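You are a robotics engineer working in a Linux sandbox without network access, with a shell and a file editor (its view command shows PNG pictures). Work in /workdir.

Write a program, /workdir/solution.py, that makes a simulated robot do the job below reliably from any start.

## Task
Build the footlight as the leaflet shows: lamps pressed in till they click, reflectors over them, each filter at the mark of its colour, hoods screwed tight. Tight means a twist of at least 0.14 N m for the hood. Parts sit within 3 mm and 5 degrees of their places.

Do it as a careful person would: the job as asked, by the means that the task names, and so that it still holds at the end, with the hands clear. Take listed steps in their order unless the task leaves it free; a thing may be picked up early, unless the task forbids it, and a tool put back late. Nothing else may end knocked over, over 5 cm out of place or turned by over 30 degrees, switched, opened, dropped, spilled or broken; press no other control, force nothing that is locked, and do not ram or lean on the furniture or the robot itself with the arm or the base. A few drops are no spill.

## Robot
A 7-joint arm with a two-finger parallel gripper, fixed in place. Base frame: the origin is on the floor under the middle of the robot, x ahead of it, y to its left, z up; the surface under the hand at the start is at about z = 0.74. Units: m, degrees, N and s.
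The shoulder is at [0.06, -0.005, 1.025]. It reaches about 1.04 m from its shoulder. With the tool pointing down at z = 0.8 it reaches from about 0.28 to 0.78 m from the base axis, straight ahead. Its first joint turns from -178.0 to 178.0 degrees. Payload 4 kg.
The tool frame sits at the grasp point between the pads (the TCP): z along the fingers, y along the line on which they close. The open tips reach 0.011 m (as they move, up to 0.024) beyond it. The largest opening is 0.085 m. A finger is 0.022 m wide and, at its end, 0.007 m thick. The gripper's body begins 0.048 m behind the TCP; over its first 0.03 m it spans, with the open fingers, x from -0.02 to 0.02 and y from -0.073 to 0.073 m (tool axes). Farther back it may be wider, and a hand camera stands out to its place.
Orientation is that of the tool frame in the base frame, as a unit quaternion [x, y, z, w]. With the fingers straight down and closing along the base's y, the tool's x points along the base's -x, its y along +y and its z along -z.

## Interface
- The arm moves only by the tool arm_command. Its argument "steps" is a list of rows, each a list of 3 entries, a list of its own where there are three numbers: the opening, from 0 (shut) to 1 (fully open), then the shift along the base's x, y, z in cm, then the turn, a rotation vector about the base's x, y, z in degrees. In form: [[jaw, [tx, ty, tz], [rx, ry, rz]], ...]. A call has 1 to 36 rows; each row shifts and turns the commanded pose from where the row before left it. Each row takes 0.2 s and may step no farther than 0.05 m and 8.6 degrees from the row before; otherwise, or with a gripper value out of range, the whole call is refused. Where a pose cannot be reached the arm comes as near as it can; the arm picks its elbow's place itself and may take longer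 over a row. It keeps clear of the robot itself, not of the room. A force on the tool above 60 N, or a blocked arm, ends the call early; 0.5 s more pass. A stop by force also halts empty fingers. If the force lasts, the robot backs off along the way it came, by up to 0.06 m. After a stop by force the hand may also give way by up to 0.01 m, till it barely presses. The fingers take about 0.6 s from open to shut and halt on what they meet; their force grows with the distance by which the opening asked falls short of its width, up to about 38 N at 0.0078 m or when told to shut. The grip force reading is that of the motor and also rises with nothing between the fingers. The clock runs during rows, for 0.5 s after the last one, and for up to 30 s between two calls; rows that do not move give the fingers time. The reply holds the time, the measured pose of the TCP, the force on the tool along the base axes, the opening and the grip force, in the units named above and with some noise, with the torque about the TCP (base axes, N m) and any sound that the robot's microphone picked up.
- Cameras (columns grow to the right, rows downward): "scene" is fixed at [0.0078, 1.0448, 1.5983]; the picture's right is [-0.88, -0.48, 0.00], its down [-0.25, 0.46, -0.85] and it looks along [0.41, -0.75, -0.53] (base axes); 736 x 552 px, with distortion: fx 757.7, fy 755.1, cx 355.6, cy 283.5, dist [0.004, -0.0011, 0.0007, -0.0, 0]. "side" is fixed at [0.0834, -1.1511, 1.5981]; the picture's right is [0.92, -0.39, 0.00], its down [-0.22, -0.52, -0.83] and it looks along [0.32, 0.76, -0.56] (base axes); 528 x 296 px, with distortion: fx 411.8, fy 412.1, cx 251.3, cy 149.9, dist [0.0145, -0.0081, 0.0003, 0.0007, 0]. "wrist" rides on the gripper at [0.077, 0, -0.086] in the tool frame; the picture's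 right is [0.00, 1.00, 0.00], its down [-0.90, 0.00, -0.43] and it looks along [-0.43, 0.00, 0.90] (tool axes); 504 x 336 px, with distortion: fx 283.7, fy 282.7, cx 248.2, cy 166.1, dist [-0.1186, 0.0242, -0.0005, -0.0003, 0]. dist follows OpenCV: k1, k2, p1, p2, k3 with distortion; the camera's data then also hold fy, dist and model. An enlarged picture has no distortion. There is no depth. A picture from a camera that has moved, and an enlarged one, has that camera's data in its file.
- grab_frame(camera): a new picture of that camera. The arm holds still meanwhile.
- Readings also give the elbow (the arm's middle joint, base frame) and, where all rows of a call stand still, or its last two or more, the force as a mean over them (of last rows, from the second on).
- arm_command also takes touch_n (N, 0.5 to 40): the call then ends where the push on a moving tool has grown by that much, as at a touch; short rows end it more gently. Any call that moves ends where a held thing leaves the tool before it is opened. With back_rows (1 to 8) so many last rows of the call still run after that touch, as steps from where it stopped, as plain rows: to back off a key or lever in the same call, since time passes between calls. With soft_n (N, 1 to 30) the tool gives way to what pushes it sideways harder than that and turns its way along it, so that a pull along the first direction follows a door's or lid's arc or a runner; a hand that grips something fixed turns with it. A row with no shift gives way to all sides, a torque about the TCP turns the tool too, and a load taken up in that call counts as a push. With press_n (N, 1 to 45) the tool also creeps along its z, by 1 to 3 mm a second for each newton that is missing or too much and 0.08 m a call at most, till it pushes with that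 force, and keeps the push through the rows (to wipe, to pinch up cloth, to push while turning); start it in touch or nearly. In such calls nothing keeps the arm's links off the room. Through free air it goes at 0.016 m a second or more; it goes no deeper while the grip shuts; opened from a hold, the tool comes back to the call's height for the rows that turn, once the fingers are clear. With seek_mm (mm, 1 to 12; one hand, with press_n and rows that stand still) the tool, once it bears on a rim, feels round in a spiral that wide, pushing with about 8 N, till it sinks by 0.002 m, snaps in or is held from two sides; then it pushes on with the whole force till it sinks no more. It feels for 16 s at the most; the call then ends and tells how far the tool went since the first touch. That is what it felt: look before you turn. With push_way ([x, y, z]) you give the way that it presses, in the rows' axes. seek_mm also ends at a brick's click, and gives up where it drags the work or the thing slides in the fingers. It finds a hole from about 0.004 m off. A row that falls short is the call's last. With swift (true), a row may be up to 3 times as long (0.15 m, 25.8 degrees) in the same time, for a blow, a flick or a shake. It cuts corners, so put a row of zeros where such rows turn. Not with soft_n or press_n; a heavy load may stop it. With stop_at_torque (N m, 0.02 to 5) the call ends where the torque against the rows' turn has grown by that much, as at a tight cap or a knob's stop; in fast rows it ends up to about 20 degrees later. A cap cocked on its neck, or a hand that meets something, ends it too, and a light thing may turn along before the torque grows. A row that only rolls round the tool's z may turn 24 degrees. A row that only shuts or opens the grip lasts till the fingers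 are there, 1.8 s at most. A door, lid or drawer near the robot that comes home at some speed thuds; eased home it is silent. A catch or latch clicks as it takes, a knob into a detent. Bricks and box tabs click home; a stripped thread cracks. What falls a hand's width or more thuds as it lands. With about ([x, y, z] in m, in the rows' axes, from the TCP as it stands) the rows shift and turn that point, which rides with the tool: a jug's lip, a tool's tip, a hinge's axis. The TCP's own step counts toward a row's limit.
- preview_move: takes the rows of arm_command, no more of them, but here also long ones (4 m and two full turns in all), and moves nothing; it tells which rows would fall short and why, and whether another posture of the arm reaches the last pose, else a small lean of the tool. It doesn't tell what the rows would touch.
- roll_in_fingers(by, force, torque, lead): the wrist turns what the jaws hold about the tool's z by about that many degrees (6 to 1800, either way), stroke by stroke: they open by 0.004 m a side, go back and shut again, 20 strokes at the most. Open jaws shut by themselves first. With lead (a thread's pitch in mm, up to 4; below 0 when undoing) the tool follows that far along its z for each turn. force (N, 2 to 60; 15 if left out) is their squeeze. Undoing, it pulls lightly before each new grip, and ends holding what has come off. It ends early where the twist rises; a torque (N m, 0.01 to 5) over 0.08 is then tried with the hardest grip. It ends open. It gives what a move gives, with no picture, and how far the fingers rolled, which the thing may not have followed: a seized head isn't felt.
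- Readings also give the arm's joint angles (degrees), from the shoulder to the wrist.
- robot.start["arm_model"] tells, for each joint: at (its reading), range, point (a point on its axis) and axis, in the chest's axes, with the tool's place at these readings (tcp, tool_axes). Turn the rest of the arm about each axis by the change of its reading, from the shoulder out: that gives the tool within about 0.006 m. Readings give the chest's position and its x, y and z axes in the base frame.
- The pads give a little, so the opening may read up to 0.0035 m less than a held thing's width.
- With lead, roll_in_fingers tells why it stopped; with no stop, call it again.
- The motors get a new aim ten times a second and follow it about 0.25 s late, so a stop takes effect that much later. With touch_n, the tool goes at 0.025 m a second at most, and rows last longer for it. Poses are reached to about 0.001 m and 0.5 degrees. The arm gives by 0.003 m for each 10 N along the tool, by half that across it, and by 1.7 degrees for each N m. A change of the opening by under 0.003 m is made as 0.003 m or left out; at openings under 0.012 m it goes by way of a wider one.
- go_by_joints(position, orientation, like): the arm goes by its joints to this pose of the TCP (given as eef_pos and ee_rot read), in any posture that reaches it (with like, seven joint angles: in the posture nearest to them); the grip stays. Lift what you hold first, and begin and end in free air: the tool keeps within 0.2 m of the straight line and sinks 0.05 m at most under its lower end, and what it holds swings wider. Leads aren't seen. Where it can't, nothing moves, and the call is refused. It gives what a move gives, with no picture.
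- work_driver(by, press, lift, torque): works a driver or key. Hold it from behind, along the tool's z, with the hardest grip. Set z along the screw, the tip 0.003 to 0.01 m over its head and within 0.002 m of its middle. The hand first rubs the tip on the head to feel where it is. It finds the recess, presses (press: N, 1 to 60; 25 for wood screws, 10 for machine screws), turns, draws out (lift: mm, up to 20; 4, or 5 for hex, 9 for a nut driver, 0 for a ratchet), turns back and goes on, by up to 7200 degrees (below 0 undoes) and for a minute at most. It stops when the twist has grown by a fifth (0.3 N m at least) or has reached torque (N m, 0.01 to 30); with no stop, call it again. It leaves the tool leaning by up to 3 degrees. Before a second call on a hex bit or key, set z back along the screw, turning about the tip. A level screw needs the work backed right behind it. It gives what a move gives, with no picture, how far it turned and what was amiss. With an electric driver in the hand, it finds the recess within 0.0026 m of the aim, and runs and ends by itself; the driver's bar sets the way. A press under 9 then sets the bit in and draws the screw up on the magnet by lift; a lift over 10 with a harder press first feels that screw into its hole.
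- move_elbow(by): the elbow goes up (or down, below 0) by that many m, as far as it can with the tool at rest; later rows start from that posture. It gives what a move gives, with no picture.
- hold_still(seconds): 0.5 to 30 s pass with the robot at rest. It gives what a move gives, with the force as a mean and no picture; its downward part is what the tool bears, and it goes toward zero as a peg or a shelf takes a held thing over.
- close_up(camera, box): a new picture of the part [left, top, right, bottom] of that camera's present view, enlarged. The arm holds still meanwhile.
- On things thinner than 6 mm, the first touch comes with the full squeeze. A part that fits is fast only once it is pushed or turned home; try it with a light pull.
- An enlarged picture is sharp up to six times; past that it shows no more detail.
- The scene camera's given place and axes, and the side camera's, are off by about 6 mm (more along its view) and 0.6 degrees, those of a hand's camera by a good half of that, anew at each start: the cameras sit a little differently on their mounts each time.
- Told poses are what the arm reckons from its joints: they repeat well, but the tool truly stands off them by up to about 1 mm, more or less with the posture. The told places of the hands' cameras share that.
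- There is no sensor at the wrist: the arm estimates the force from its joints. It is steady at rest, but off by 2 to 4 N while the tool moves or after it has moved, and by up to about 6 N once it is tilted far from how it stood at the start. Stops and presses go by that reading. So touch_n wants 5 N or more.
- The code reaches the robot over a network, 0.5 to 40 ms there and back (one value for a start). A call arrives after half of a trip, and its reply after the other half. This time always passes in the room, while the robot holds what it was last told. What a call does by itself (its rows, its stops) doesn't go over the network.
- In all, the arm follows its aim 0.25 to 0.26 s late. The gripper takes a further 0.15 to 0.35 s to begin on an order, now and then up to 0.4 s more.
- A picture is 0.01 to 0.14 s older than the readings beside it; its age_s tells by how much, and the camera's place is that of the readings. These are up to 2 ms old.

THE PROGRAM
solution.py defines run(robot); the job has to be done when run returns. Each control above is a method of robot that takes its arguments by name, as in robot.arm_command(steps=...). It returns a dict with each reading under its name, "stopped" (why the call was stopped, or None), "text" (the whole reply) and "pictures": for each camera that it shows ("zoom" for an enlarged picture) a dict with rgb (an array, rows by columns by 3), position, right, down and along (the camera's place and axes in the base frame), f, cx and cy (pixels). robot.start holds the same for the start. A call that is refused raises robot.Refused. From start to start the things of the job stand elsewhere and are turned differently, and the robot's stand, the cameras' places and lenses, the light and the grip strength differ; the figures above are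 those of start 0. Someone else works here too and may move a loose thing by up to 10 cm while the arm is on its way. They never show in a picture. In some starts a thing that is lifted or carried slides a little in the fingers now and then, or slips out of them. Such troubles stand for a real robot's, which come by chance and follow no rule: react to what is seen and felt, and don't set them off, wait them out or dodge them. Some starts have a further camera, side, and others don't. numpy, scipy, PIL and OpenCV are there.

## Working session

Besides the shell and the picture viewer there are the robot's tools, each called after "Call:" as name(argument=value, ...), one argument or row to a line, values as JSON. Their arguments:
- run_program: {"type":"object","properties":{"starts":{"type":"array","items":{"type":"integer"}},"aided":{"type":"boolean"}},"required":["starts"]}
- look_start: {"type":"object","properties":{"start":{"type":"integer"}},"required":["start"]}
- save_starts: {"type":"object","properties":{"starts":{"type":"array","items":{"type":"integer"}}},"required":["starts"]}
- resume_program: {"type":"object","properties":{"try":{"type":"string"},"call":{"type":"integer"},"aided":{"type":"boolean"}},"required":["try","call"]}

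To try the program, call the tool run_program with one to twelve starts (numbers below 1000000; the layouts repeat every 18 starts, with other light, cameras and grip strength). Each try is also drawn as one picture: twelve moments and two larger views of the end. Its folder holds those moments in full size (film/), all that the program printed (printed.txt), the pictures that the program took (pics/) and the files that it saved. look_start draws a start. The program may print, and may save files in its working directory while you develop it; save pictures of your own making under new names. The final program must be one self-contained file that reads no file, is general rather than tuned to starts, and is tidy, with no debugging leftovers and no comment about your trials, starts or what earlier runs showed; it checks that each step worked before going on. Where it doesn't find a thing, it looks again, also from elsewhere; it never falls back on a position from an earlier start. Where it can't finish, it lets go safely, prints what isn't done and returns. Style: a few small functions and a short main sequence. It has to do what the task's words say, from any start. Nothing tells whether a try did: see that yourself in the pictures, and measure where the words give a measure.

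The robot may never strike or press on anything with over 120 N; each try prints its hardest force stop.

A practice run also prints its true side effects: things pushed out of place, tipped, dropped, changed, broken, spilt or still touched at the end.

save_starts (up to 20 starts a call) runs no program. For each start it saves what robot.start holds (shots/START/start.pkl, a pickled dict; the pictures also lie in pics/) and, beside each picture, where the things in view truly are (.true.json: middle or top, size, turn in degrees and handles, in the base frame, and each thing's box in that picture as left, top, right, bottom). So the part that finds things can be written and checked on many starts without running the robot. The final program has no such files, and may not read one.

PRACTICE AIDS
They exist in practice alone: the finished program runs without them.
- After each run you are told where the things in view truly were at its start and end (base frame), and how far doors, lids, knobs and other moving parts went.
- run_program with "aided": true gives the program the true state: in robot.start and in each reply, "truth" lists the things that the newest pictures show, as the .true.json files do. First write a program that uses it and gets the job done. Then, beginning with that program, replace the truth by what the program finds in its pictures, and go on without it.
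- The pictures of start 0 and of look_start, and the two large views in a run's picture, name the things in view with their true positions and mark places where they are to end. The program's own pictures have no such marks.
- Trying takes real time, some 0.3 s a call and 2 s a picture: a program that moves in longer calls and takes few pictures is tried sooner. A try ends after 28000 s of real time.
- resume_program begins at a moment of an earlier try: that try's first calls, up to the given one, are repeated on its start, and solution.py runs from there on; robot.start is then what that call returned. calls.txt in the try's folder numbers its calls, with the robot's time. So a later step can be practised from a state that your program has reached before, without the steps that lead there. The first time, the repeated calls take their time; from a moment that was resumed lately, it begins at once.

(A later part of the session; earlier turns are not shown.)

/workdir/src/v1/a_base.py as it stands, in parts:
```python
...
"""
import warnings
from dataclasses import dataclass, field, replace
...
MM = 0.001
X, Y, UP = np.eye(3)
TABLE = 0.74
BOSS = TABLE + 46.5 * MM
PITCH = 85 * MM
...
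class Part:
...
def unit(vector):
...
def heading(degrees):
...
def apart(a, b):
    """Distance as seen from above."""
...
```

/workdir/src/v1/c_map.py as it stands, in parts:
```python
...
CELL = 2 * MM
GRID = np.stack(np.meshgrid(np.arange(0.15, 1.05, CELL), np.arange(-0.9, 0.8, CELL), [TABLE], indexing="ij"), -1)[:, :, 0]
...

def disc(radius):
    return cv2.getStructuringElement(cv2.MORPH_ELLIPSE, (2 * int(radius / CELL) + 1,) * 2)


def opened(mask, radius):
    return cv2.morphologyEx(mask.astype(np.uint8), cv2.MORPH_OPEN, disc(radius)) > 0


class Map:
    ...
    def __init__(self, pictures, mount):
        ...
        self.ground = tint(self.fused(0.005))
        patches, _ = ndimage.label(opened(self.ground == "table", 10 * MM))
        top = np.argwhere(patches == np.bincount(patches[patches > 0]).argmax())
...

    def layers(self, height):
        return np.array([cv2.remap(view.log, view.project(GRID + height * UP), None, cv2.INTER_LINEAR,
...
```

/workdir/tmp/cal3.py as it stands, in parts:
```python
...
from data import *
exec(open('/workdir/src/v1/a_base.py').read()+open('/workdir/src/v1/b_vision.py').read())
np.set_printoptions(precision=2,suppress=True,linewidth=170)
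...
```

```bash
cd /workdir && cat >> src/v1/c_map.py <<'E'

    def housing(self):
        """The sockets in a row, each with the colour of its mark; none if they aren't all found."""
        found = [at + (BOSS - TABLE) * UP for at, score, inside, around in self.rings(BOSS - TABLE, [22])
                 if score > 0.55 and inside in ("pale", "table") and around == "grey" and not self.leaflet[cell_of(at)]]
        marks = tint(self.fused(DECK - TABLE))
        for first, last in itertools.combinations(found, 2):
            feet = np.linspace(first, last, 4)
            if abs(apart(first, last) - 3 * PITCH) < 15 * MM and cdist(feet, found).min(1).max() < 8 * MM:
                for side in (-42 * MM, 42 * MM):
                    colours = [str(marks[cell_of(foot + side * unit(np.cross(UP, last - first)))]) for foot in feet]
                    if set(colours) == set(COLOURS):
                        return [Part("socket", foot, colour=colour) for foot, colour in zip(feet, colours)]
        return []

    def upright_parts(self):
        """Hoods, filters and reflectors that stand on the table."""
        parts = []
        for kind, height, radii, insides, arounds in [("hood", 0.06, [17.8, 27], ["black"], TINTS),
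                                                      ("filter", 0.012, [21.7], COLOURS, TINTS),
                                                      ("reflector", 0.039, [19, 22], ["grey"], ["table", "wood"])]:
            for at, score, inside, around in self.rings(height, radii):
                if inside in insides and around in arounds and all(apart(at, part.foot) > 0.04 for part in parts):
                    parts.append(Part(kind, at, colour=inside if kind == "filter" else "", score=score))
        return parts

    def lamps(self):
        """Small bright spots: in the rack they stand, elsewhere they lie, which way is not yet known."""
        for height, standing in ((0.01, False), (0.033, True)):
            blue = np.nan_to_num(self.fused(height)[..., 2])
            spots = cv2.GaussianBlur(blue, (0, 0), 2) - ndimage.maximum(0, 0) * 0 - cv2.GaussianBlur(blue, (0, 0), 7)
            for cell in summits(spots * self.on_table * ~self.leaflet, 0.08):
                if self.rack[cell] == standing:
                    yield Part("lamp", GRID[cell] + 8 * MM * UP, UP if standing else X, score=spots[cell])


E
python3 - <<'E'
p='/workdir/src/v1/c_map.py'; s=open(p).read()
s=s.replace(" - ndimage.maximum(0, 0) * 0","")
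s=s.replace('''def opened(mask, radius):
    return cv2.morphologyEx(mask.astype(np.uint8), cv2.MORPH_OPEN, disc(radius)) > 0
''','''def cell_of(point):
    return tuple(np.round((point - GRID[0, 0])[:2] / CELL).astype(int))


def largest_patch(mask, least):
    """The convex hull of the mask's largest patch, without what is thinner than least."""
    brush = cv2.getStructuringElement(cv2.MORPH_ELLIPSE, (int(least / CELL) | 1,) * 2)
    patches, count = ndimage.label(cv2.morphologyEx(mask.astype(np.uint8), cv2.MORPH_OPEN, brush))
    hull = np.zeros(mask.shape)
    if count:
        cells = np.argwhere(patches.T == np.bincount(patches[patches > 0]).argmax())
        cv2.fillConvexPoly(hull, cv2.convexHull(cells.astype(np.int32)), 1)
    return hull > 0
''')
s=s.replace('''def disc(radius):
    return cv2.getStructuringElement(cv2.MORPH_ELLIPSE, (2 * int(radius / CELL) + 1,) * 2)


''','')
a=s.index('        patches, _ = ndimage.label(opened'); b=s.index('    def layers')
s=s[:a]+'''        self.on_table = largest_patch(self.ground == "table", 20 * MM)
        inland = ndimage.binary_erosion(self.on_table, iterations=10)
        self.leaflet = largest_patch(ndimage.binary_closing(self.ground == "pale", iterations=3) & inland, 6 * MM)
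        self.rack = largest_patch((tint(self.fused(0.015)) == "wood") & inland, 6 * MM)

'''+s[b:]
open(p,'w').write(s)
p='/workdir/src/v1/a_base.py'; s=open(p).read()
s=s.replace("import warnings","import itertools\nimport warnings").replace("BOSS = TABLE","DECK = TABLE + 38.5 * MM\nBOSS = TABLE")
open(p,'w').write(s)
E
cat > tmp/m4.py <<'E'
from env import *
ims=[]
for s in map(int,sys.argv[1:]):
    S,T=pics(s); t=time.time(); m=Map(S,MOUNTS[s]); H=Map(S,np.zeros(6)).housing(); P=m.upright_parts(); L=list(m.lamps())
    h=[t for t in T if 'housing' in t['name']][0]
    def tell(p):
        d=[np.linalg.norm(p.foot[:2]-t['centre'][:2]) for t in T]; k=np.argmin(d)
        if d[k]<.012 and (p.colour+' '+p.kind).strip()==T[k]['name']: return '%s%.2f/%.0f'%(p.kind[0],p.score,d[k]*1000)
        q=(p.foot-h['centre']); u=heading(h['yaw'])
        if abs(q@u)<.19 and abs(q@np.cross(UP,u))<.065: return ''
        if m.leaflet[cell_of(p.foot)]: return ''
        if p.kind=='lamp' and any(apart(p.foot,o.foot)<o.radius+.008 for o in P): return ''
        return '[%s %.2f (%.2f,%.2f) %s %.0f]'%(p.kind,p.score,*p.foot[:2],T[k]['name'][:4],d[k]*1000)
    print(s,'%.1fs'%(time.time()-t),''.join(p.colour[0] for p in H),' '.join(filter(None,map(tell,P+L))))
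    im=paint(m.ground); im[m.leaflet]=(255,200,200); im[m.rack]=(0,60,160); ims.append(im[::-1,::-1])
mont(ims,'/workdir/tmp/a.png',4,480)
E
cd tmp && python3 m4.py $(seq 18 35)
```

```text
18 7.0s  h0.88/0 h0.87/1 h0.85/1 [hood 0.84 (0.79,-0.34) hood 138] f0.91/1 f0.91/1 f0.90/1 f0.90/0 r0.80/1 r0.78/1 r0.76/1 r0.76/3 [lamp 0.44 (0.26,0.55) lamp 325] [lamp 0.43 (0.25,-0.62) hood 300] l0.37/1 l0.35/1 l0.34/5 l0.33/4 [lamp 0.31 (0.25,-0.50) hood 257] [lamp 0.31 (0.53,0.55) refl 238] [lamp 0.31 (0.25,-0.44) hood 224] [lamp 0.31 (1.04,-0.27) hood 362] [lamp 0.31 (0.25,-0.46) hood 236] [lamp 0.30 (0.83,0.55) refl 163] [lamp 0.30 (0.25,-0.34) hood 179] [lamp 0.30 (0.74,0.55) refl 155] [lamp 0.30 (0.56,0.55) refl 224] [lamp 0.30 (0.76,0.55) refl 152] [lamp 0.29 (0.71,0.55) refl 162] [lamp 0.29 (0.59,0.55) refl 215] [lamp 0.29 (0.62,0.55) refl 208] [lamp 0.29 (0.46,0.55) refl 282] [lamp 0.29 (0.65,0.55) refl 195] [lamp 0.29 (0.67,0.55) refl 180] [lamp 0.29 (0.48,0.55) refl 270] [lamp 0.28 (0.41,0.55) lamp 281] [lamp 0.28 (0.86,0.54) refl 172] [lamp 0.28 (0.79,0.55) refl 154] [lamp 0.28 (0.26,0.45) lamp 247] [lamp 0.28 (0.37,0.55) lamp 285] [lamp 0.27 (0.26,0.47) lamp 263] [lamp 0.27 (0.26,0.42) lamp 228] [lamp 0.27 (0.33,-0.62) hood 239] [lamp 0.27 (0.25,0.34) lamp 181] [lamp 0.27 (0.25,-0.54) hood 268] [lamp 0.27 (0.25,-0.52) hood 260] [lamp 0.26 (0.26,0.40) lamp 214] [lamp 0.25 (0.38,-0.62) hood 205] [lamp 0.25 (0.49,-0.62) hood 157] [lamp 0.24 (0.26,0.38) lamp 198] [lamp 0.24 (0.26,0.36) lamp 191] [lamp 0.24 (0.99,0.54) refl 267] [lamp 0.24 (0.46,-0.62) hood 163] [lamp 0.24 (0.41,-0.62) hood 180] [lamp 0.24 (0.95,0.54) refl 231] [lamp 0.24 (0.97,0.54) refl 252] [lamp 0.22 (0.55,-0.62) hood 163] [lamp 0.22 (1.05,-0.45) hood 417] [lamp 0.22 (0.68,-0.62) hood 237] [lamp 0.21 (0.62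,-0.62) hood 198] [lamp 0.21 (0.64,-0.62) hood 206] [lamp 0.21 (0.60,-0.62) hood 187] [lamp 0.21 (1.02,0.06) blue 285] [lamp 0.21 (0.74,-0.62) hood 287] [lamp 0.21 (0.82,-0.62) hood 353] [lamp 0.21 (0.76,-0.62) hood 301] [lamp 0.21 (0.73,-0.62) hood 277] [lamp 0.20 (0.89,-0.62) hood 420] [lamp 0.20 (0.93,-0.62) hood 447] [lamp 0.20 (0.78,-0.62) hood 316] [lamp 0.20 (0.96,-0.62) hood 462] [lamp 0.20 (0.87,-0.62) hood 401] [lamp 0.19 (0.85,-0.62) hood 384] [lamp 0.18 (0.85,-0.30) hood 178] [lamp 0.18 (1.02,-0.43) hood 377] [lamp 0.18 (0.80,-0.30) hood 124] [lamp 0.17 (1.04,0.04) blue 302] [lamp 0.17 (0.65,-0.26) hood 39] [lamp 0.17 (0.76,-0.36) hood 131] [lamp 0.16 (0.84,-0.36) hood 195] [lamp 0.16 (1.05,-0.40) hood 395] [lamp 0.16 (0.77,-0.31) hood 102] [lamp 0.15 (1.01,0.11) blue 286] [lamp 0.15 (0.65,0.07) red  29] [lamp 0.15 (0.68,0.06) red  31] [lamp 0.15 (0.46,-0.49) hood 51] [lamp 0.15 (0.68,0.04) red  30] [lamp 0.15 (0.94,0.15) blue 234] [lamp 0.15 (0.64,0.01) red  33] [lamp 0.15 (0.69,-0.10) yell 31] [lamp 0.15 (0.53,-0.43) hood 40] [lamp 0.15 (0.86,0.15) blue 168] [lamp 0.15 (0.39,-0.30) hood 39] [lamp 0.15 (0.70,-0.21) hood 46] [lamp 0.15 (0.69,-0.06) yell 31] [lamp 0.14 (0.66,0.01) red  31] [lamp 0.14 (0.43,-0.26) hood 46] [lamp 0.14 (0.49,-0.52) hood 62] [lamp 0.14 (1.04,0.20) refl 311] [lamp 0.14 (0.24,0.30) lamp 179] [lamp 0.14 (1.05,-0.35) hood 377] [lamp 0.14 (0.51,-0.50) hood 44] [lamp 0.14 (1.05,-0.43) hood 407] [lamp 0.14 (0.66,-0.04) yell 32] [lamp 0.13 (0.83,-0.27) hood 151] [lamp 0.13 (0.46,-0.28) hood 38] [lamp 0.13 (0.64,-0.10) yell 34] [lamp 0.13 (0.45,-0.33) hood 36] [lamp 0.13 (1.04,-0.12) blue 347] [lamp 0.13 (0.24,-0.29) hood 185] [lamp 0.12 (0.41,-0.27) hood 41] [lamp 0.12 (0.54,-0.49) hood 44] [lamp 0.12 (0.89,-0.28) hood 209] [lamp 0.12 (0.93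,0.17) refl 219] [lamp 0.12 (1.01,0.19) refl 289] [lamp 0.12 (0.73,-0.26) hood 46] [lamp 0.12 (0.82,-0.31) hood 154] [lamp 0.11 (0.91,0.15) blue 208] [lamp 0.11 (0.64,-0.07) yell 30] [lamp 0.11 (0.50,-0.42) hood 42] [lamp 0.11 (0.41,-0.35) hood 50] [lamp 0.11 (0.44,0.08) lamp 111] [lamp 0.11 (0.71,-0.28) hood 41] [lamp 0.11 (1.03,-0.21) gree 344] [lamp 0.10 (1.01,-0.31) hood 329] [lamp 0.10 (0.39,-0.34) hood 53] [lamp 0.10 (1.02,0.02) blue 287] [lamp 0.10 (0.98,0.15) blue 266] [lamp 0.10 (1.05,-0.32) hood 370] [lamp 0.10 (0.43,0.06) foot 123] [lamp 0.10 (0.77,0.28) refl 35] [lamp 0.09 (1.00,-0.34) hood 327] [lamp 0.09 (0.99,-0.35) hood 326] [lamp 0.09 (1.05,-0.48) hood 431] [lamp 0.09 (0.45,0.11) lamp 84] [lamp 0.09 (0.57,0.17) lamp 91] [lamp 0.09 (0.81,0.41) refl 43] [lamp 0.08 (0.70,-0.13) gree 33] [lamp 0.08 (1.03,-0.06) blue 307] [lamp 0.08 (0.89,-0.30) hood 213] [lamp 0.08 (0.69,0.35) refl 32] [lamp 0.08 (0.65,-0.17) gree 34] [lamp 0.08 (1.02,-0.39) hood 367]
19 7.1s  h0.92/1 [hood 0.92 (0.63,-0.64) hood 184] h0.91/2 h0.90/2 f0.96/2 f0.94/3 f0.92/2 f0.91/1 r0.85/1 r0.83/1 r0.83/2 r0.80/1 [lamp 0.48 (0.25,-0.82) hood 326] [lamp 0.42 (0.25,0.35) lamp 305] l0.37/4 l0.35/2 l0.35/2 [lamp 0.32 (0.25,-0.61) hood 172] [lamp 0.30 (0.26,-0.51) hood 147] [lamp 0.30 (0.26,-0.48) hood 154] [lamp 0.30 (0.26,-0.34) hood 168] [lamp 0.29 (0.25,-0.36) hood 166] [lamp 0.29 (0.26,-0.54) hood 146] [lamp 0.29 (0.25,-0.65) hood 193] [lamp 0.28 (0.26,-0.58) hood 155] [lamp 0.28 (0.26,-0.57) hood 150] [lamp 0.28 (0.60,0.35) lamp 186] [lamp 0.28 (0.26,-0.45) hood 167] [lamp 0.28 (0.25,-0.71) hood 231] [lamp 0.28 (0.61,-0.82) hood 356] [lamp 0.28 (1.02,-0.47) gree 302] [lamp 0.27 (0.56,-0.82) hood 328] [lamp 0.27 (0.64,0.35) lamp 182] [lamp 0.27 (0.49,-0.82) hood 303] [lamp 0.27 (0.67,0.35) lamp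 184] [lamp 0.27 (0.25,-0.74) hood 258] [lamp 0.27 (0.70,0.35) lamp 192] [lamp 0.26 (0.25,-0.41) hood 163] [lamp 0.26 (0.44,-0.82) hood 292] [lamp 0.26 (0.57,0.35) lamp 197] [lamp 0.26 (0.53,-0.82) hood 315] [lamp 0.25 (0.47,0.35) lamp 214] [lamp 0.25 (0.55,0.35) lamp 206] [lamp 0.25 (0.82,-0.81) hood 375] [lamp 0.24 (0.50,0.35) lamp 217] [lamp 0.24 (0.69,-0.82) hood 351] [lamp 0.24 (0.37,0.35) lamp 236] [lamp 0.23 (0.75,-0.82) hood 356] [lamp 0.23 (0.76,-0.82) hood 359] [lamp 0.22 (0.33,0.35) lamp 257] [lamp 0.22 (0.82,0.35) lamp 255] [lamp 0.21 (0.28,0.34) lamp 281] [lamp 0.21 (0.85,0.35) lamp 279] [lamp 0.21 (0.87,0.35) lamp 292] [lamp 0.21 (0.72,-0.23) red  31] [lamp 0.20 (0.67,-0.69) hood 227] [lamp 0.19 (0.95,0.35) refl 320] [lamp 0.19 (0.99,0.35) refl 339] [lamp 0.19 (0.67,-0.43) hood 40] [lamp 0.19 (0.70,-0.43) hood 42] [lamp 0.18 (0.74,-0.49) hood 59] [lamp 0.17 (0.38,-0.41) hood 42] [lamp 0.17 (0.68,-0.22) red  31] [lamp 0.17 (0.41,-0.58) hood 53] [lamp 0.17 (0.65,-0.46) hood 40] [lamp 0.17 (0.36,-0.54) hood 42] [lamp 0.16 (0.36,-0.59) hood 72] [lamp 0.16 (0.68,-0.19) red  32] [lamp 0.16 (0.71,-0.17) red  33] [lamp 0.16 (0.44,-0.53) hood 40] [lamp 0.15 (0.66,-0.62) hood 157] [lamp 0.15 (0.60,-0.66) hood 216] [lamp 0.15 (0.39,-0.60) hood 71] [lamp 0.15 (0.88,-0.44) gree 153] [lamp 0.15 (1.03,-0.19) blue 291] [lamp 0.15 (0.45,-0.42) hood 40] [lamp 0.14 (0.59,-0.62) hood 184] [lamp 0.14 (1.02,0.05) refl 191] [lamp 0.14 (1.02,-0.15) blue 275] [lamp 0.14 (0.66,-0.50) hood 40] [lamp 0.14 (0.57,-0.04) refl 83] [lamp 0.14 (1.04,-0.04) refl 227] [lamp 0.14 (0.24,-0.31) hood 192] [lamp 0.14 (0.71,-0.30) yell 30] [lamp 0.13 (0.24,0.32) lamp 290] [lamp 0.13 (0.44,-0.55) hood 39] [lamp 0.13 (0.45,-0.38) hood 40] [lamp 0.13 (0.55,-0.04) lamp 96] [lamp 0.13 (0.45,-0.39) hood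 38] [lamp 0.13 (1.02,-0.68) hood 395] [lamp 0.13 (0.76,-0.29) yell 32] [lamp 0.13 (0.63,-0.60) hood 145] [lamp 0.13 (1.01,-0.56) gree 329] [lamp 0.13 (0.59,-0.04) refl 70] [lamp 0.13 (0.87,0.02) refl 52] [lamp 0.12 (0.69,-0.65) hood 187] [lamp 0.12 (0.76,-0.26) yell 32] [lamp 0.12 (0.76,-0.47) hood 71] [lamp 0.12 (1.01,-0.50) gree 300] [lamp 0.11 (1.02,-0.34) gree 290] [lamp 0.11 (0.70,-0.40) gree 39] [lamp 0.11 (0.40,-0.45) hood 60] [lamp 0.11 (0.62,-0.04) refl 50] [lamp 0.11 (0.81,-0.42) gree 86] [lamp 0.11 (0.38,-0.50) hood 38] [lamp 0.10 (0.65,-0.03) refl 45] [lamp 0.10 (1.02,-0.30) yell 287] [lamp 0.10 (0.70,-0.37) gree 34] [lamp 0.09 (1.02,0.25) refl 275] [lamp 0.09 (0.91,0.01) refl 89] [lamp 0.09 (0.76,-0.40) gree 31] [lamp 0.09 (1.01,-0.60) hood 354] [lamp 0.09 (1.02,0.20) refl 240] [lamp 0.09 (0.88,0.01) refl 69] [lamp 0.09 (1.02,0.22) refl 256] [lamp 0.08 (0.97,0.03) refl 142] [lamp 0.08 (0.74,-0.35) gree 31] [lamp 0.08 (1.02,0.29) refl 307] [lamp 0.08 (1.03,-0.39) gree 293] [lamp 0.08 (0.77,-0.38) gree 31] [lamp 0.08 (1.01,-0.43) gree 284] [lamp 0.08 (0.57,-0.02) refl 74]
20 7.0s  [hood 0.91 (0.69,-0.62) hood 210] h0.91/1 h0.89/1 h0.88/2 f0.94/2 f0.94/0 f0.94/2 f0.91/2 r0.87/1 r0.87/1 r0.86/1 r0.78/3 [lamp 0.44 (0.25,-0.77) hood 363] [lamp 0.37 (0.26,0.39) lamp 327] l0.35/3 [lamp 0.30 (0.25,-0.49) hood 239] [lamp 0.29 (0.25,-0.34) hood 253] [lamp 0.29 (0.25,-0.55) hood 246] [lamp 0.28 (0.25,-0.53) hood 243] [lamp 0.28 (0.25,-0.59) hood 256] [lamp 0.28 (0.25,-0.61) hood 265] [lamp 0.27 (1.03,-0.45) hood 356] [lamp 0.27 (0.25,0.35) lamp 293] [lamp 0.27 (0.86,-0.34) gree 178] [lamp 0.27 (0.86,-0.31) yell 159] [lamp 0.27 (0.25,-0.36) hood 251] [lamp 0.26 (0.25,-0.72) hood 328] [lamp 0.26 (0.86,-0.19) yell 130] [lamp 0.26 (0.25,-0.66) hood 290] [lamp 0.25 (0.31,-0.77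) hood 328] [lamp 0.25 (0.25,-0.39) hood 247] [lamp 0.25 (0.25,-0.64) hood 278] [lamp 0.25 (0.25,-0.69) hood 308] [lamp 0.25 (0.86,-0.26) yell 139] [lamp 0.24 (0.86,-0.39) hood 184] [lamp 0.24 (0.87,-0.14) red  141] [lamp 0.23 (0.57,0.39) refl 108] [lamp 0.23 (0.60,0.39) refl 114] [lamp 0.23 (0.55,0.39) refl 109] [lamp 0.23 (0.88,-0.10) red  153] [lamp 0.22 (0.67,0.39) refl 151] [lamp 0.22 (0.65,0.39) refl 139] [lamp 0.21 (0.69,0.39) refl 148] [lamp 0.21 (0.53,0.39) refl 115] [lamp 0.21 (0.71,0.39) refl 149] [lamp 0.21 (0.47,0.39) refl 141] [lamp 0.21 (0.73,0.39) refl 151] [lamp 0.21 (0.90,-0.24) yell 170] [lamp 0.20 (0.35,0.39) refl 240] [lamp 0.20 (0.91,-0.42) hood 235] [lamp 0.20 (0.56,-0.77) hood 279] [lamp 0.20 (0.86,0.01) refl 92] [lamp 0.20 (0.32,0.39) refl 265] [lamp 0.19 (0.48,-0.77) hood 271] [lamp 0.19 (0.39,-0.77) hood 289] [lamp 0.19 (0.44,-0.77) hood 278] [lamp 0.19 (0.50,-0.46) hood 41] [lamp 0.19 (0.51,-0.77) hood 272] [lamp 0.18 (0.81,0.39) refl 179] [lamp 0.18 (0.87,0.39) refl 219] [lamp 0.18 (0.85,0.39) refl 209] [lamp 0.18 (0.52,-0.48) hood 39] [lamp 0.18 (1.05,0.07) refl 174] [lamp 0.18 (0.73,-0.67) hood 268] [lamp 0.17 (0.77,0.39) refl 161] [lamp 0.17 (0.91,-0.38) hood 234] [lamp 0.17 (0.68,-0.77) hood 330] [lamp 0.17 (0.64,-0.40) hood 40] [lamp 0.17 (0.85,-0.04) blue 132] [lamp 0.17 (0.62,-0.77) hood 300] [lamp 0.16 (0.65,-0.44) hood 41] [lamp 0.16 (0.75,-0.77) hood 368] [lamp 0.16 (0.99,0.39) refl 310] [lamp 0.16 (0.51,-0.54) hood 45] [lamp 0.16 (0.74,-0.77) hood 364] [lamp 0.16 (0.72,-0.43) hood 54] [lamp 0.16 (0.92,0.39) refl 257] [lamp 0.16 (0.89,-0.07) red  164] [lamp 0.16 (0.94,0.39) refl 280] [lamp 0.16 (0.90,0.01) refl 90] [lamp 0.15 (0.46,-0.49) hood 36] [lamp 0.15 (0.51,-0.37) hood 40] [lamp 0.15 (0.76,-0.13) red  30] [lamp 0.15 (0.70,-0.38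) hood 42] [lamp 0.15 (0.46,-0.42) hood 38] [lamp 0.15 (0.97,0.39) refl 304] [lamp 0.15 (0.83,-0.77) hood 392] [lamp 0.15 (0.81,-0.77) hood 382] [lamp 0.15 (0.45,-0.53) hood 51] [lamp 0.14 (0.89,-0.28) yell 177] [lamp 0.14 (0.72,-0.24) yell 32] [lamp 0.14 (0.73,-0.16) red  32] [lamp 0.14 (1.02,0.05) refl 148] [lamp 0.14 (0.65,-0.61) hood 191] [lamp 0.13 (0.65,-0.64) hood 217] [lamp 0.13 (0.68,-0.65) hood 243] [lamp 0.13 (1.02,-0.70) hood 445] [lamp 0.13 (0.68,-0.37) hood 38] [lamp 0.13 (0.73,-0.39) hood 59] [lamp 0.13 (0.75,-0.23) yell 31] [lamp 0.13 (0.88,-0.77) hood 414] [lamp 0.12 (1.05,0.00) refl 198] [lamp 0.12 (0.24,0.31) lamp 262] [lamp 0.12 (0.24,-0.31) hood 275] [lamp 0.12 (0.76,-0.21) yell 31] [lamp 0.12 (0.72,-0.60) hood 195] [lamp 0.11 (0.72,-0.09) red  33] [lamp 0.11 (0.47,-0.56) hood 68] [lamp 0.10 (0.65,-0.29) gree 37] [lamp 0.10 (0.68,-0.32) gree 33] [lamp 0.10 (0.67,-0.58) hood 170] [lamp 0.09 (0.75,-0.63) hood 231] [lamp 0.09 (0.70,-0.19) yell 35] [lamp 0.09 (0.74,0.25) refl 33] [lamp 0.09 (0.54,-0.12) foot 69] [lamp 0.09 (1.01,-0.54) hood 358] [lamp 0.09 (1.01,-0.58) hood 373] [lamp 0.09 (0.93,-0.77) hood 443] [lamp 0.09 (0.59,-0.20) foot 104] [lamp 0.09 (0.59,-0.19) foot 93] [lamp 0.08 (0.53,-0.09) foot 82] [lamp 0.08 (0.55,-0.14) foot 67] [lamp 0.08 (0.43,0.03) lamp 78] [lamp 0.08 (1.02,-0.40) hood 347] [lamp 0.08 (0.51,-0.06) foot 108] [lamp 0.08 (0.57,-0.16) foot 75] [lamp 0.08 (0.50,-0.32) hood 82] l0.46/1 l0.46/0
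21 6.9s  [hood 0.91 (0.67,-0.50) hood 105] h0.91/0 h0.91/1 h0.88/0 f0.94/2 f0.94/1 f0.93/3 f0.90/1 r0.87/1 r0.84/1 r0.82/1 r0.81/1 [lamp 0.46 (0.20,-0.67) hood 371] [lamp 0.38 (0.21,0.49) lamp 362] l0.35/1 l0.34/2 l0.34/2 [lamp 0.30 (0.20,0.45) lamp 337] [lamp 0.30 (0.20,-0.44) hood 277] [lamp 0.30 (0.43,0.50) lamp 244] [lamp 0.29 (0.20,0.43) lamp 322] [lamp 0.29 (0.20,-0.52) hood 302] [lamp 0.29 (0.20,-0.50) hood 295] [lamp 0.29 (0.20,-0.49) hood 289] [lamp 0.29 (0.20,-0.56) hood 323] [lamp 0.28 (0.20,-0.40) hood 268] [lamp 0.28 (0.20,-0.60) hood 347] [lamp 0.28 (0.31,0.50) lamp 313] [lamp 0.28 (0.28,0.50) lamp 327] [lamp 0.28 (0.37,0.50) lamp 276] [lamp 0.27 (0.55,0.50) lamp 224] [lamp 0.27 (0.97,0.08) refl 262] [lamp 0.27 (0.44,-0.67) hood 200] [lamp 0.27 (0.68,0.50) refl 245] [lamp 0.27 (0.73,0.50) refl 245] [lamp 0.27 (0.50,0.50) lamp 223] [lamp 0.26 (0.52,0.50) lamp 222] [lamp 0.26 (0.26,-0.67) hood 322] [lamp 0.26 (0.62,0.50) lamp 240] [lamp 0.26 (0.60,0.50) lamp 232] [lamp 0.26 (0.24,0.50) lamp 349] [lamp 0.24 (0.35,-0.67) hood 253] [lamp 0.24 (0.76,0.49) refl 233] [lamp 0.24 (0.40,-0.67) hood 218] [lamp 0.23 (0.31,-0.67) hood 279] [lamp 0.21 (0.82,0.49) refl 237] [lamp 0.20 (0.94,0.49) refl 286] [lamp 0.20 (0.89,0.49) refl 260] [lamp 0.19 (0.50,-0.67) hood 172] [lamp 0.19 (0.65,-0.38) hood 43] [lamp 0.18 (0.66,-0.43) hood 47] [lamp 0.18 (0.63,-0.67) hood 200] [lamp 0.17 (0.57,-0.67) hood 175] [lamp 0.17 (0.70,-0.67) hood 242] [lamp 0.17 (0.46,-0.67) hood 182] [lamp 0.17 (0.98,-0.33) gree 307] [lamp 0.17 (0.49,-0.53) hood 47] [lamp 0.17 (0.85,-0.67) hood 351] [lamp 0.16 (0.72,-0.09) red  29] [lamp 0.16 (0.76,-0.67) hood 289] [lamp 0.16 (0.91,-0.67) hood 394] [lamp 0.16 (0.89,-0.67) hood 378] [lamp 0.16 (0.79,-0.67) hood 315] [lamp 0.16 (0.83,-0.67) hood 337] [lamp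 0.16 (0.58,-0.41) hood 37] [lamp 0.16 (0.71,-0.06) red  29] [lamp 0.16 (0.71,-0.53) hood 158] [lamp 0.16 (0.49,-0.34) hood 42] [lamp 0.16 (0.50,-0.55) hood 61] [lamp 0.16 (0.49,-0.49) hood 36] [lamp 0.15 (0.97,-0.01) red  291] [lamp 0.15 (0.56,-0.54) hood 49] [lamp 0.15 (0.63,-0.51) hood 104] [lamp 0.15 (0.62,-0.19) yell 33] [lamp 0.15 (0.68,-0.11) red  31] [lamp 0.15 (0.95,-0.41) gree 305] [lamp 0.15 (0.63,-0.48) hood 82] [lamp 0.14 (0.55,-0.46) hood 39] [lamp 0.14 (0.53,-0.56) hood 66] [lamp 0.14 (0.67,-0.16) yell 29] [lamp 0.14 (0.66,-0.19) yell 31] [lamp 0.14 (0.57,-0.50) hood 36] [lamp 0.13 (0.69,-0.46) hood 92] [lamp 0.13 (0.62,-0.36) hood 39] [lamp 0.13 (0.96,0.14) refl 221] [lamp 0.13 (0.19,0.35) lamp 282] [lamp 0.12 (0.45,-0.35) hood 38] [lamp 0.12 (0.50,-0.41) hood 41] [lamp 0.12 (0.43,-0.38) hood 40] [lamp 0.12 (0.59,-0.38) hood 39] [lamp 0.12 (0.44,0.05) lamp 60] [lamp 0.12 (0.67,-0.06) red  33] [lamp 0.11 (0.19,-0.35) hood 282] [lamp 0.11 (0.66,-0.45) hood 67] [lamp 0.11 (0.74,-0.50) hood 153] [lamp 0.11 (0.44,0.00) lamp 110] [lamp 0.11 (0.85,-0.32) gree 182] [lamp 0.11 (0.61,-0.16) yell 33] [lamp 0.11 (0.96,-0.37) gree 301] [lamp 0.10 (0.46,-0.44) hood 58] [lamp 0.10 (0.88,-0.36) gree 224] [lamp 0.10 (0.63,-0.44) hood 38] [lamp 0.10 (0.96,-0.16) red  284] [lamp 0.10 (0.73,-0.47) hood 128] [lamp 0.09 (0.97,-0.04) red  284] [lamp 0.09 (0.71,0.26) refl 33] [lamp 0.09 (0.98,-0.27) gree 297] [lamp 0.09 (0.67,-0.29) gree 32] [lamp 0.09 (0.45,-0.29) hood 94] [lamp 0.09 (0.49,0.08) lamp 64] [lamp 0.09 (0.45,-0.26) hood 120] [lamp 0.09 (0.45,-0.24) foot 139] [lamp 0.09 (0.44,-0.07) foot 88] [lamp 0.08 (0.96,-0.21) gree 285] [lamp 0.08 (0.97,-0.47) gree 353] l0.42/1
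< truncated lines 5-15 >
...0.23 (0.69,-0.38) hood 39] [lamp 0.22 (1.01,-0.54) gree 324] [lamp 0.22 (0.86,-0.46) gree 151] [lamp 0.22 (0.68,-0.82) hood 341] [lamp 0.21 (0.76,-0.81) hood 407] [lamp 0.21 (0.84,-0.81) hood 460] [lamp 0.21 (0.82,0.34) refl 217] [lamp 0.20 (0.87,0.34) refl 213] [lamp 0.20 (0.85,0.35) refl 215] [lamp 0.19 (0.64,-0.73) hood 263] [lamp 0.19 (0.90,0.35) refl 218] [lamp 0.19 (0.99,0.35) refl 251] [lamp 0.19 (0.94,0.35) refl 230] [lamp 0.18 (1.05,0.05) refl 204] [lamp 0.18 (0.40,0.34) lamp 166] [lamp 0.18 (0.84,-0.12) blue 75] [lamp 0.18 (0.43,-0.65) hood 39] [lamp 0.17 (0.72,-0.32) yell 31] [lamp 0.17 (0.57,-0.69) hood 181] [lamp 0.17 (0.76,-0.22) red  31] [lamp 0.17 (0.33,-0.45) hood 44] [lamp 0.16 (0.74,-0.24) red  30] [lamp 0.16 (0.41,-0.42) hood 40] [lamp 0.16 (0.89,-0.35) gree 143] [lamp 0.16 (0.71,-0.25) yell 33] [lamp 0.16 (0.85,-0.06) blue 110] [lamp 0.16 (0.69,-0.30) yell 29] [lamp 0.16 (0.64,-0.66) hood 240] [lamp 0.15 (0.89,-0.49) gree 194] [lamp 0.15 (0.66,-0.35) hood 41] [lamp 0.15 (0.39,-0.40) hood 41] [lamp 0.15 (0.76,-0.19) red  31] [lamp 0.15 (0.70,-0.41) hood 50] [lamp 0.15 (0.73,-0.18) red  32] [lamp 0.15 (0.24,0.31) lamp 260] [lamp 0.14 (0.90,-0.45) gree 176] [lamp 0.14 (0.70,-0.20) red  33] [lamp 0.14 (0.88,-0.15) blue 112] [lamp 0.14 (0.43,-0.67) hood 50] [lamp 0.14 (0.56,-0.67) hood 168] [lamp 0.14 (0.39,-0.68) hood 55] [lamp 0.13 (0.36,-0.65) hood 40] [lamp 0.13 (0.96,0.01) refl 156] [lamp 0.13 (0.59,-0.10) lamp 53] [lamp 0.13 (0.57,-0.11) lamp 44] [lamp 0.13 (1.03,-0.10) blue 267] [lamp 0.13 (1.02,0.04) refl 183] [lamp 0.13 (0.43,-0.59) hood 44] [lamp 0.13 (0.55,-0.11) lamp 43] [lamp 0.12 (1.02,-0.68) gree 426] [lamp 0.12 (1.03,-0.20) blue 274] [lamp 0.12 (1.03,-0.25) blue 288] [lamp 0.12 (0.66,-0.70) hood 272] [lamp 0.11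 (0.36,-0.50) hood 64] [lamp 0.11 (0.61,-0.63) hood 214] [lamp 0.10 (0.73,-0.38) gree 31] [lamp 0.10 (0.91,0.11) refl 51] [lamp 0.10 (0.76,-0.32) gree 33] [lamp 0.09 (0.37,-0.60) hood 37] [lamp 0.09 (0.64,-0.43) hood 44] [lamp 0.09 (0.90,-0.82) gree 490] [lamp 0.09 (0.88,-0.03) refl 154] [lamp 0.09 (0.83,-0.36) gree 79] [lamp 0.09 (1.01,-0.61) gree 366] [lamp 0.09 (1.01,-0.59) gree 354] [lamp 0.09 (0.78,-0.36) gree 32] [lamp 0.09 (0.78,-0.35) gree 32] [lamp 0.08 (1.02,0.27) refl 209] [lamp 0.08 (0.69,0.20) refl 30] [lamp 0.08 (1.01,-0.57) gree 339] [lamp 0.08 (0.83,-0.23) red  95] [lamp 0.08 (0.83,-0.42) gree 105]
33 7.1s  [hood 0.91 (0.70,-0.51) hood 105] h0.90/1 h0.89/1 h0.88/1 f0.95/0 f0.94/1 f0.92/1 f0.91/1 r0.87/1 r0.84/2 r0.84/0 r0.82/1 [lamp 0.48 (0.20,-0.77) hood 349] [lamp 0.40 (0.21,0.40) lamp 391] l0.37/2 l0.35/3 [lamp 0.33 (0.81,-0.32) gree 121] [lamp 0.33 (0.20,-0.60) hood 224] [lamp 0.30 (0.20,-0.49) hood 188] [lamp 0.30 (0.20,-0.55) hood 200] [lamp 0.29 (0.20,-0.45) hood 189] [lamp 0.29 (0.20,-0.51) hood 191] [lamp 0.29 (0.81,-0.37) gree 140] [lamp 0.29 (0.81,-0.35) gree 132] [lamp 0.28 (0.20,-0.66) hood 264] [lamp 0.28 (0.25,-0.77) hood 327] [lamp 0.28 (0.20,-0.42) hood 195] [lamp 0.28 (0.20,-0.40) hood 201] [lamp 0.27 (0.81,-0.19) red  116] [lamp 0.27 (0.63,0.39) lamp 126] [lamp 0.27 (1.00,-0.46) gree 350] [lamp 0.26 (0.81,-0.25) gree 125] [lamp 0.26 (0.67,0.39) lamp 151] [lamp 0.26 (0.81,-0.16) red  117] [lamp 0.26 (0.59,0.39) lamp 117] [lamp 0.25 (0.57,0.39) lamp 117] [lamp 0.25 (0.54,0.39) lamp 123] [lamp 0.25 (0.56,-0.77) hood 329] [lamp 0.24 (0.49,0.40) lamp 145] [lamp 0.24 (0.43,0.40) lamp 192] [lamp 0.24 (0.46,0.40) lamp 166] [lamp 0.24 (0.97,-0.44) gree 319] [lamp 0.23 (0.83,-0.10) red  144] [lamp 0.23 (0.30,0.40) lamp 299] [lamp 0.23 (0.37,0.40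) lamp 242] [lamp 0.23 (0.52,-0.77) hood 320] [lamp 0.23 (0.50,-0.77) hood 314] [lamp 0.23 (0.43,-0.77) hood 297] [lamp 0.23 (0.39,0.40) lamp 225] [lamp 0.23 (0.60,-0.43) hood 37] [lamp 0.22 (0.40,-0.77) hood 295] [lamp 0.22 (0.26,0.40) lamp 340] [lamp 0.22 (0.27,0.40) lamp 327] [lamp 0.22 (0.35,-0.77) hood 298] [lamp 0.22 (0.37,-0.77) hood 296] [lamp 0.22 (0.47,-0.77) hood 304] [lamp 0.22 (0.80,0.40) refl 184] [lamp 0.21 (0.32,-0.77) hood 303] [lamp 0.21 (0.78,0.40) refl 176] [lamp 0.20 (0.81,0.01) refl 114] [lamp 0.19 (0.95,0.40) refl 275] [lamp 0.19 (0.67,-0.23) yell 31] [lamp 0.19 (0.90,0.40) refl 236] [lamp 0.19 (0.67,-0.20) yell 33] [lamp 0.18 (0.87,0.40) refl 218] [lamp 0.18 (0.75,-0.55) hood 168] [lamp 0.18 (0.92,0.40) refl 253] [lamp 0.18 (0.80,-0.04) refl 147] [lamp 0.17 (0.66,-0.51) hood 86] [lamp 0.17 (0.68,-0.46) hood 51] [lamp 0.16 (0.59,-0.76) hood 325] [lamp 0.16 (0.72,-0.14) red  31] [lamp 0.16 (0.62,-0.24) yell 30] [lamp 0.16 (0.70,-0.76) hood 343] [lamp 0.16 (0.71,-0.76) hood 346] [lamp 0.16 (0.64,-0.76) hood 335] [lamp 0.16 (0.99,0.00) refl 279] [lamp 0.16 (0.87,-0.76) hood 411] [lamp 0.15 (0.80,-0.76) hood 374] [lamp 0.15 (0.78,-0.76) hood 366] [lamp 0.15 (0.97,0.04) refl 253] [lamp 0.15 (0.82,-0.76) hood 383] [lamp 0.15 (0.75,-0.76) hood 358] [lamp 0.15 (0.72,-0.48) hood 100] [lamp 0.14 (0.52,-0.46) hood 39] [lamp 0.14 (0.20,0.34) lamp 363] [lamp 0.14 (0.98,-0.15) red  283] [lamp 0.14 (0.84,-0.24) gree 159] [lamp 0.14 (0.19,-0.36) hood 230] [lamp 0.14 (0.43,-0.46) hood 39] [lamp 0.14 (0.57,-0.40) hood 42] [lamp 0.14 (0.68,-0.13) red  31] [lamp 0.14 (0.99,-0.04) refl 294] [lamp 0.13 (0.66,-0.39) hood 45] [lamp 0.13 (0.40,-0.43) hood 44] [lamp 0.13 (0.97,-0.10) red  283] [lamp 0.13 (0.84,-0.41) gree 190] [lamp 0.12 (0.41,-0.51) hood 44] [lamp 0.12 (0.35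,-0.48) hood 41] [lamp 0.12 (0.65,0.24) refl 36] [lamp 0.12 (0.97,-0.46) gree 323] [lamp 0.12 (0.84,-0.28) gree 150] [lamp 0.12 (0.84,-0.00) refl 145] [lamp 0.11 (0.99,-0.17) red  297] [lamp 0.11 (0.77,-0.51) hood 160] [lamp 0.11 (0.83,-0.07) red  157] [lamp 0.11 (0.86,0.01) refl 157] [lamp 0.11 (0.85,-0.38) gree 183] [lamp 0.11 (0.91,-0.77) hood 438] [lamp 0.11 (0.97,-0.71) hood 439] [lamp 0.10 (0.66,-0.15) red  33] [lamp 0.10 (0.34,-0.51) hood 61] [lamp 0.10 (0.78,-0.10) red  107] [lamp 0.10 (0.99,-0.32) gree 307] [lamp 0.09 (0.55,-0.50) hood 57] [lamp 0.09 (0.97,-0.51) hood 341] [lamp 0.09 (0.98,-0.19) red  288] [lamp 0.09 (0.71,-0.26) gree 33] [lamp 0.09 (0.76,0.24) refl 34] [lamp 0.09 (0.55,-0.21) yell 96] [lamp 0.09 (0.72,-0.30) gree 32] [lamp 0.09 (0.89,0.02) refl 180] [lamp 0.09 (0.40,-0.53) hood 59] [lamp 0.09 (0.97,-0.54) hood 348] [lamp 0.09 (0.53,-0.19) foot 106] [lamp 0.09 (0.37,-0.54) hood 67] [lamp 0.09 (0.36,-0.25) foot 80] [lamp 0.08 (0.52,-0.17) foot 92] [lamp 0.08 (0.98,-0.41) gree 314] [lamp 0.08 (0.57,-0.22) yell 76] [lamp 0.08 (0.68,0.21) refl 31] [lamp 0.08 (0.91,0.02) refl 202] [lamp 0.08 (0.49,-0.15) foot 78] l0.45/2 l0.44/1
34 7.8s ybgr [hood 0.90 (0.69,-0.52) hood 146] h0.89/0 h0.87/1 h0.87/2 f0.92/2 f0.92/1 f0.90/1 f0.89/1 r0.85/1 r0.84/2 r0.82/1 r0.80/2 [lamp 0.46 (0.20,-0.72) hood 345] [lamp 0.40 (0.21,0.44) lamp 367] l0.40/3 l0.35/4 l0.34/2 l0.33/1 [lamp 0.29 (0.20,-0.54) hood 221] [lamp 0.29 (0.20,-0.48) hood 200] [lamp 0.29 (0.20,-0.50) hood 206] [lamp 0.28 (0.20,-0.40) hood 198] [lamp 0.28 (0.20,-0.42) hood 196] [lamp 0.28 (0.20,-0.45) hood 196] [lamp 0.28 (0.98,0.08) refl 267] [lamp 0.28 (0.25,-0.72) hood 318] [lamp 0.27 (0.20,-0.60) hood 260] [lamp 0.27 (0.20,-0.66) hood 298] [lamp 0.27 (0.27,-0.72) hood 301] [lamp 0.26 (0.50,-0.72) hood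 162] [lamp 0.26 (0.20,0.38) lamp 320] [lamp 0.26 (0.56,0.45) lamp 203] [lamp 0.25 (0.44,-0.72) hood 183] [lamp 0.25 (0.54,0.44) lamp 223] [lamp 0.24 (0.43,0.44) refl 289] [lamp 0.24 (0.41,0.44) lamp 290] [lamp 0.24 (0.60,0.44) lamp 177] [lamp 0.24 (0.50,0.44) refl 249] [lamp 0.24 (0.69,0.44) lamp 138] [lamp 0.24 (0.40,-0.72) hood 203] [lamp 0.24 (0.38,-0.72) hood 217] [lamp 0.23 (0.46,0.44) refl 269] [lamp 0.23 (0.46,-0.72) hood 173] [lamp 0.23 (0.39,0.44) lamp 292] [lamp 0.23 (0.35,-0.72) hood 241] [lamp 0.23 (0.63,0.44) lamp 161] [lamp 0.23 (0.36,0.44) lamp 298] [lamp 0.23 (0.29,0.45) lamp 325] [lamp 0.22 (0.77,0.45) lamp 150] [lamp 0.22 (0.34,0.45) lamp 307] [lamp 0.22 (0.73,0.45) lamp 139] [lamp 0.22 (0.79,0.45) lamp 159] [lamp 0.22 (0.81,0.45) lamp 170] [lamp 0.21 (0.90,0.44) lamp 231] [lamp 0.21 (0.86,0.44) lamp 200] [lamp 0.21 (0.88,0.44) lamp 215] [lamp 0.21 (0.55,-0.61) hood 53] [lamp 0.20 (0.95,0.44) lamp 270] [lamp 0.18 (0.53,-0.71) hood 153] [lamp 0.18 (0.49,-0.59) hood 50] [lamp 0.18 (0.66,-0.37) hood 38] [lamp 0.17 (0.63,-0.71) hood 186] [lamp 0.17 (0.73,-0.22) yell 30] [lamp 0.17 (0.60,-0.27) red  30] [lamp 0.17 (0.98,-0.39) hood 282] [lamp 0.17 (0.69,-0.71) hood 222] [lamp 0.17 (0.73,-0.56) hood 192] [lamp 0.17 (0.77,-0.71) hood 285] [lamp 0.17 (0.66,-0.71) hood 200] [lamp 0.17 (0.57,-0.71) hood 160] [lamp 0.16 (0.97,0.04) refl 273] [lamp 0.16 (0.60,-0.71) hood 170] [lamp 0.16 (0.96,-0.38) hood 268] [lamp 0.16 (0.86,-0.71) hood 366] [lamp 0.16 (0.64,-0.25) red  32] [lamp 0.16 (0.19,-0.36) hood 221] [lamp 0.16 (0.91,-0.71) hood 401] [lamp 0.16 (0.71,-0.24) yell 29] [lamp 0.15 (0.83,-0.71) hood 336] [lamp 0.15 (0.89,-0.71) hood 389] [lamp 0.15 (0.96,-0.07) yell 298] [lamp 0.15 (0.49,-0.56) hood 35] [lamp 0.15 (0.70,-0.24) yell 30] [lamp 0.15 (0.52,-0.63) hood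 73] [lamp 0.15 (0.58,-0.25) red  33] [lamp 0.15 (0.36,-0.44) hood 44] [lamp 0.15 (0.73,-0.36) hood 38] [lamp 0.15 (0.62,-0.22) red  31] [lamp 0.15 (0.72,-0.49) hood 120] [lamp 0.15 (0.96,-0.41) hood 266] [lamp 0.14 (0.20,0.33) lamp 295] [lamp 0.14 (0.56,-0.53) hood 40] [lamp 0.14 (0.65,-0.52) hood 129] [lamp 0.13 (0.43,-0.41) hood 40] [lamp 0.13 (0.51,-0.52) hood 43] [lamp 0.13 (0.65,-0.54) hood 128] [lamp 0.13 (0.68,-0.42) hood 44] [lamp 0.13 (0.65,-0.50) hood 135] [lamp 0.13 (0.67,-0.20) yell 34] [lamp 0.12 (0.69,-0.34) hood 38] [lamp 0.12 (0.95,-0.73) hood 438] [lamp 0.11 (0.41,-0.39) hood 44] [lamp 0.11 (0.97,-0.72) hood 439] [lamp 0.11 (0.98,-0.02) refl 302] [lamp 0.11 (0.77,0.21) refl 34] [lamp 0.11 (0.76,-0.53) hood 169] [lamp 0.11 (0.65,0.23) refl 31] [lamp 0.11 (0.74,-0.38) hood 48] [lamp 0.10 (0.44,-0.04) foot 135] [lamp 0.10 (0.97,-0.33) hood 280] [lamp 0.10 (0.98,-0.24) yell 282] [lamp 0.10 (0.52,0.07) lamp 59] [lamp 0.10 (0.68,-0.59) hood 159] [lamp 0.09 (0.43,-0.27) foot 134] [lamp 0.09 (0.36,-0.48) hood 64] [lamp 0.09 (0.97,-0.49) hood 295] [lamp 0.09 (0.43,-0.29) hood 148] [lamp 0.09 (0.74,-0.40) hood 54] [lamp 0.09 (0.97,-0.47) hood 287] [lamp 0.09 (0.73,-0.42) hood 55] [lamp 0.09 (0.57,-0.34) gree 56] [lamp 0.09 (0.96,-0.11) yell 282] [lamp 0.09 (0.54,0.05) lamp 88] [lamp 0.08 (0.60,-0.35) gree 32] [lamp 0.08 (0.59,-0.31) gree 39] [lamp 0.08 (0.43,0.02) lamp 117] [lamp 0.08 (0.96,-0.23) yell 263] [lamp 0.08 (0.96,0.13) refl 234] [lamp 0.08 (0.45,-0.01) lamp 132] [lamp 0.08 (0.38,-0.49) hood 63] [lamp 0.08 (0.43,-0.33) hood 112]
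35 7.4s  h0.93/2 [hood 0.90 (0.75,-0.60) hood 165] h0.90/1 h0.88/2 f0.96/1 f0.95/1 f0.94/1 f0.91/1 r0.87/1 r0.85/0 r0.85/1 r0.85/1 [lamp 0.50 (0.20,-0.77) hood 334] [lamp 0.42 (0.20,0.40) lamp 323] l0.39/2 l0.36/2 [lamp 0.32 (0.20,-0.59) hood 280] [lamp 0.30 (0.20,-0.54) hood 259] [lamp 0.30 (0.20,-0.47) hood 244] [lamp 0.30 (0.20,-0.49) hood 246] [lamp 0.29 (0.20,-0.66) hood 304] [lamp 0.28 (0.20,-0.40) hood 249] [lamp 0.28 (0.20,-0.42) hood 245] [lamp 0.28 (0.25,-0.77) hood 294] [lamp 0.27 (0.68,0.39) refl 247] [lamp 0.27 (0.55,0.39) lamp 258] [lamp 0.27 (0.99,-0.07) refl 271] [lamp 0.27 (0.59,0.39) lamp 271] [lamp 0.26 (0.57,-0.77) hood 161] [lamp 0.26 (0.62,0.39) refl 267] [lamp 0.25 (0.44,-0.77) hood 162] [lamp 0.25 (0.51,-0.77) hood 148] [lamp 0.25 (0.51,0.39) lamp 250] [lamp 0.24 (0.43,0.39) lamp 254] [lamp 0.24 (0.41,-0.77) hood 175] [lamp 0.24 (0.36,-0.77) hood 206] [lamp 0.24 (0.39,-0.77) hood 189] [lamp 0.24 (0.47,-0.77) hood 152] [lamp 0.24 (0.31,-0.77) hood 240] [lamp 0.23 (0.37,0.39) lamp 265] [lamp 0.23 (0.46,0.39) lamp 249] [lamp 0.23 (0.73,0.39) refl 241] [lamp 0.23 (0.32,0.39) lamp 273] [lamp 0.22 (0.82,-0.00) refl 95] [lamp 0.21 (0.80,0.39) refl 250] [lamp 0.21 (0.77,0.39) refl 244] [lamp 0.20 (0.64,-0.76) hood 197] [lamp 0.20 (0.71,-0.76) hood 253] [lamp 0.19 (0.68,-0.76) hood 228] [lamp 0.19 (0.87,0.39) refl 274] [lamp 0.19 (0.89,0.39) refl 286] [lamp 0.19 (0.94,0.39) refl 317] [lamp 0.19 (0.78,-0.76) hood 301] [lamp 0.19 (0.47,-0.63) hood 36] [lamp 0.18 (0.96,-0.52) gree 330] [lamp 0.18 (0.54,-0.61) hood 38] [lamp 0.18 (0.97,-0.01) refl 228] [lamp 0.18 (0.66,-0.33) yell 31] [lamp 0.18 (0.81,-0.65) hood 241] [lamp 0.18 (0.82,-0.76) hood 328] [lamp 0.18 (0.90,-0.76) hood 382] [lamp 0.18 (0.85,-0.76) hood 347] [lamp 0.18 (0.79,-0.59) hood 195] [lamp 0.17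 (0.71,-0.11) red  31] [lamp 0.17 (0.69,-0.10) red  33] [lamp 0.17 (0.98,-0.23) red  315] [lamp 0.17 (0.53,-0.67) hood 57] [lamp 0.17 (0.99,-0.22) blue 317] [lamp 0.16 (0.57,-0.52) hood 36] [lamp 0.16 (0.98,-0.39) gree 309] [lamp 0.16 (0.75,-0.64) hood 187] [lamp 0.15 (0.78,-0.57) hood 182] [lamp 0.15 (0.69,-0.33) yell 30] [lamp 0.15 (0.65,-0.55) hood 54] [lamp 0.15 (0.47,-0.69) hood 72] [lamp 0.15 (0.63,-0.48) hood 42] [lamp 0.15 (0.48,-0.47) hood 39] [lamp 0.15 (0.72,-0.62) hood 160] [lamp 0.14 (0.19,0.33) lamp 274] [lamp 0.14 (0.70,-0.30) yell 31] [lamp 0.14 (0.71,-0.59) hood 129] [lamp 0.14 (0.68,-0.16) red  30] [lamp 0.14 (0.65,-0.11) red  34] [lamp 0.14 (0.47,-0.42) hood 42] [lamp 0.14 (0.48,-0.43) hood 41] [lamp 0.14 (0.99,0.05) refl 233] [lamp 0.13 (0.57,-0.54) hood 44] [lamp 0.13 (0.64,-0.30) yell 34] [lamp 0.13 (0.50,-0.58) hood 44] [lamp 0.13 (0.97,0.05) refl 215] [lamp 0.13 (0.66,-0.27) yell 33] [lamp 0.13 (0.44,-0.51) hood 60] [lamp 0.13 (0.46,-0.49) hood 45] [lamp 0.13 (0.65,-0.15) red  32] [lamp 0.12 (0.19,-0.34) hood 276] [lamp 0.12 (0.41,-0.46) hood 39] [lamp 0.12 (0.40,-0.48) hood 50] [lamp 0.12 (0.82,-0.46) gree 171] [lamp 0.12 (0.54,0.01) refl 85] [lamp 0.12 (0.94,-0.77) hood 416] [lamp 0.12 (0.52,0.01) refl 104] [lamp 0.12 (0.95,-0.47) gree 301] [lamp 0.12 (0.63,-0.36) gree 38] [lamp 0.11 (0.97,-0.72) hood 419] [lamp 0.11 (0.79,-0.02) blue 91] [lamp 0.10 (0.82,-0.59) hood 230] [lamp 0.10 (0.48,-0.02) lamp 64] [lamp 0.10 (0.60,-0.58) hood 66] [lamp 0.10 (0.48,-0.05) lamp 46] [lamp 0.10 (0.48,-0.07) lamp 44] [lamp 0.09 (0.77,0.16) refl 33] [lamp 0.09 (0.97,0.09) refl 213] [lamp 0.09 (0.70,-0.38) gree 31] [lamp 0.09 (0.98,-0.53) gree 352] [lamp 0.09 (0.60,0.01) refl 40] [lamp 0.09 (0.94,-0.02) refl 208] [lamp 0.09 (0.97,0.31) refl 280] [lamp 0.09 (0.62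,-0.01) refl 58] [lamp 0.09 (0.96,-0.57) gree 356] [lamp 0.08 (0.97,0.14) refl 224] [lamp 0.08 (0.97,0.28) refl 265] [lamp 0.08 (0.79,-0.44) gree 141] [lamp 0.08 (0.97,0.34) refl 295] [lamp 0.08 (0.57,0.01) refl 58] [lamp 0.08 (0.96,-0.59) hood 362]
```

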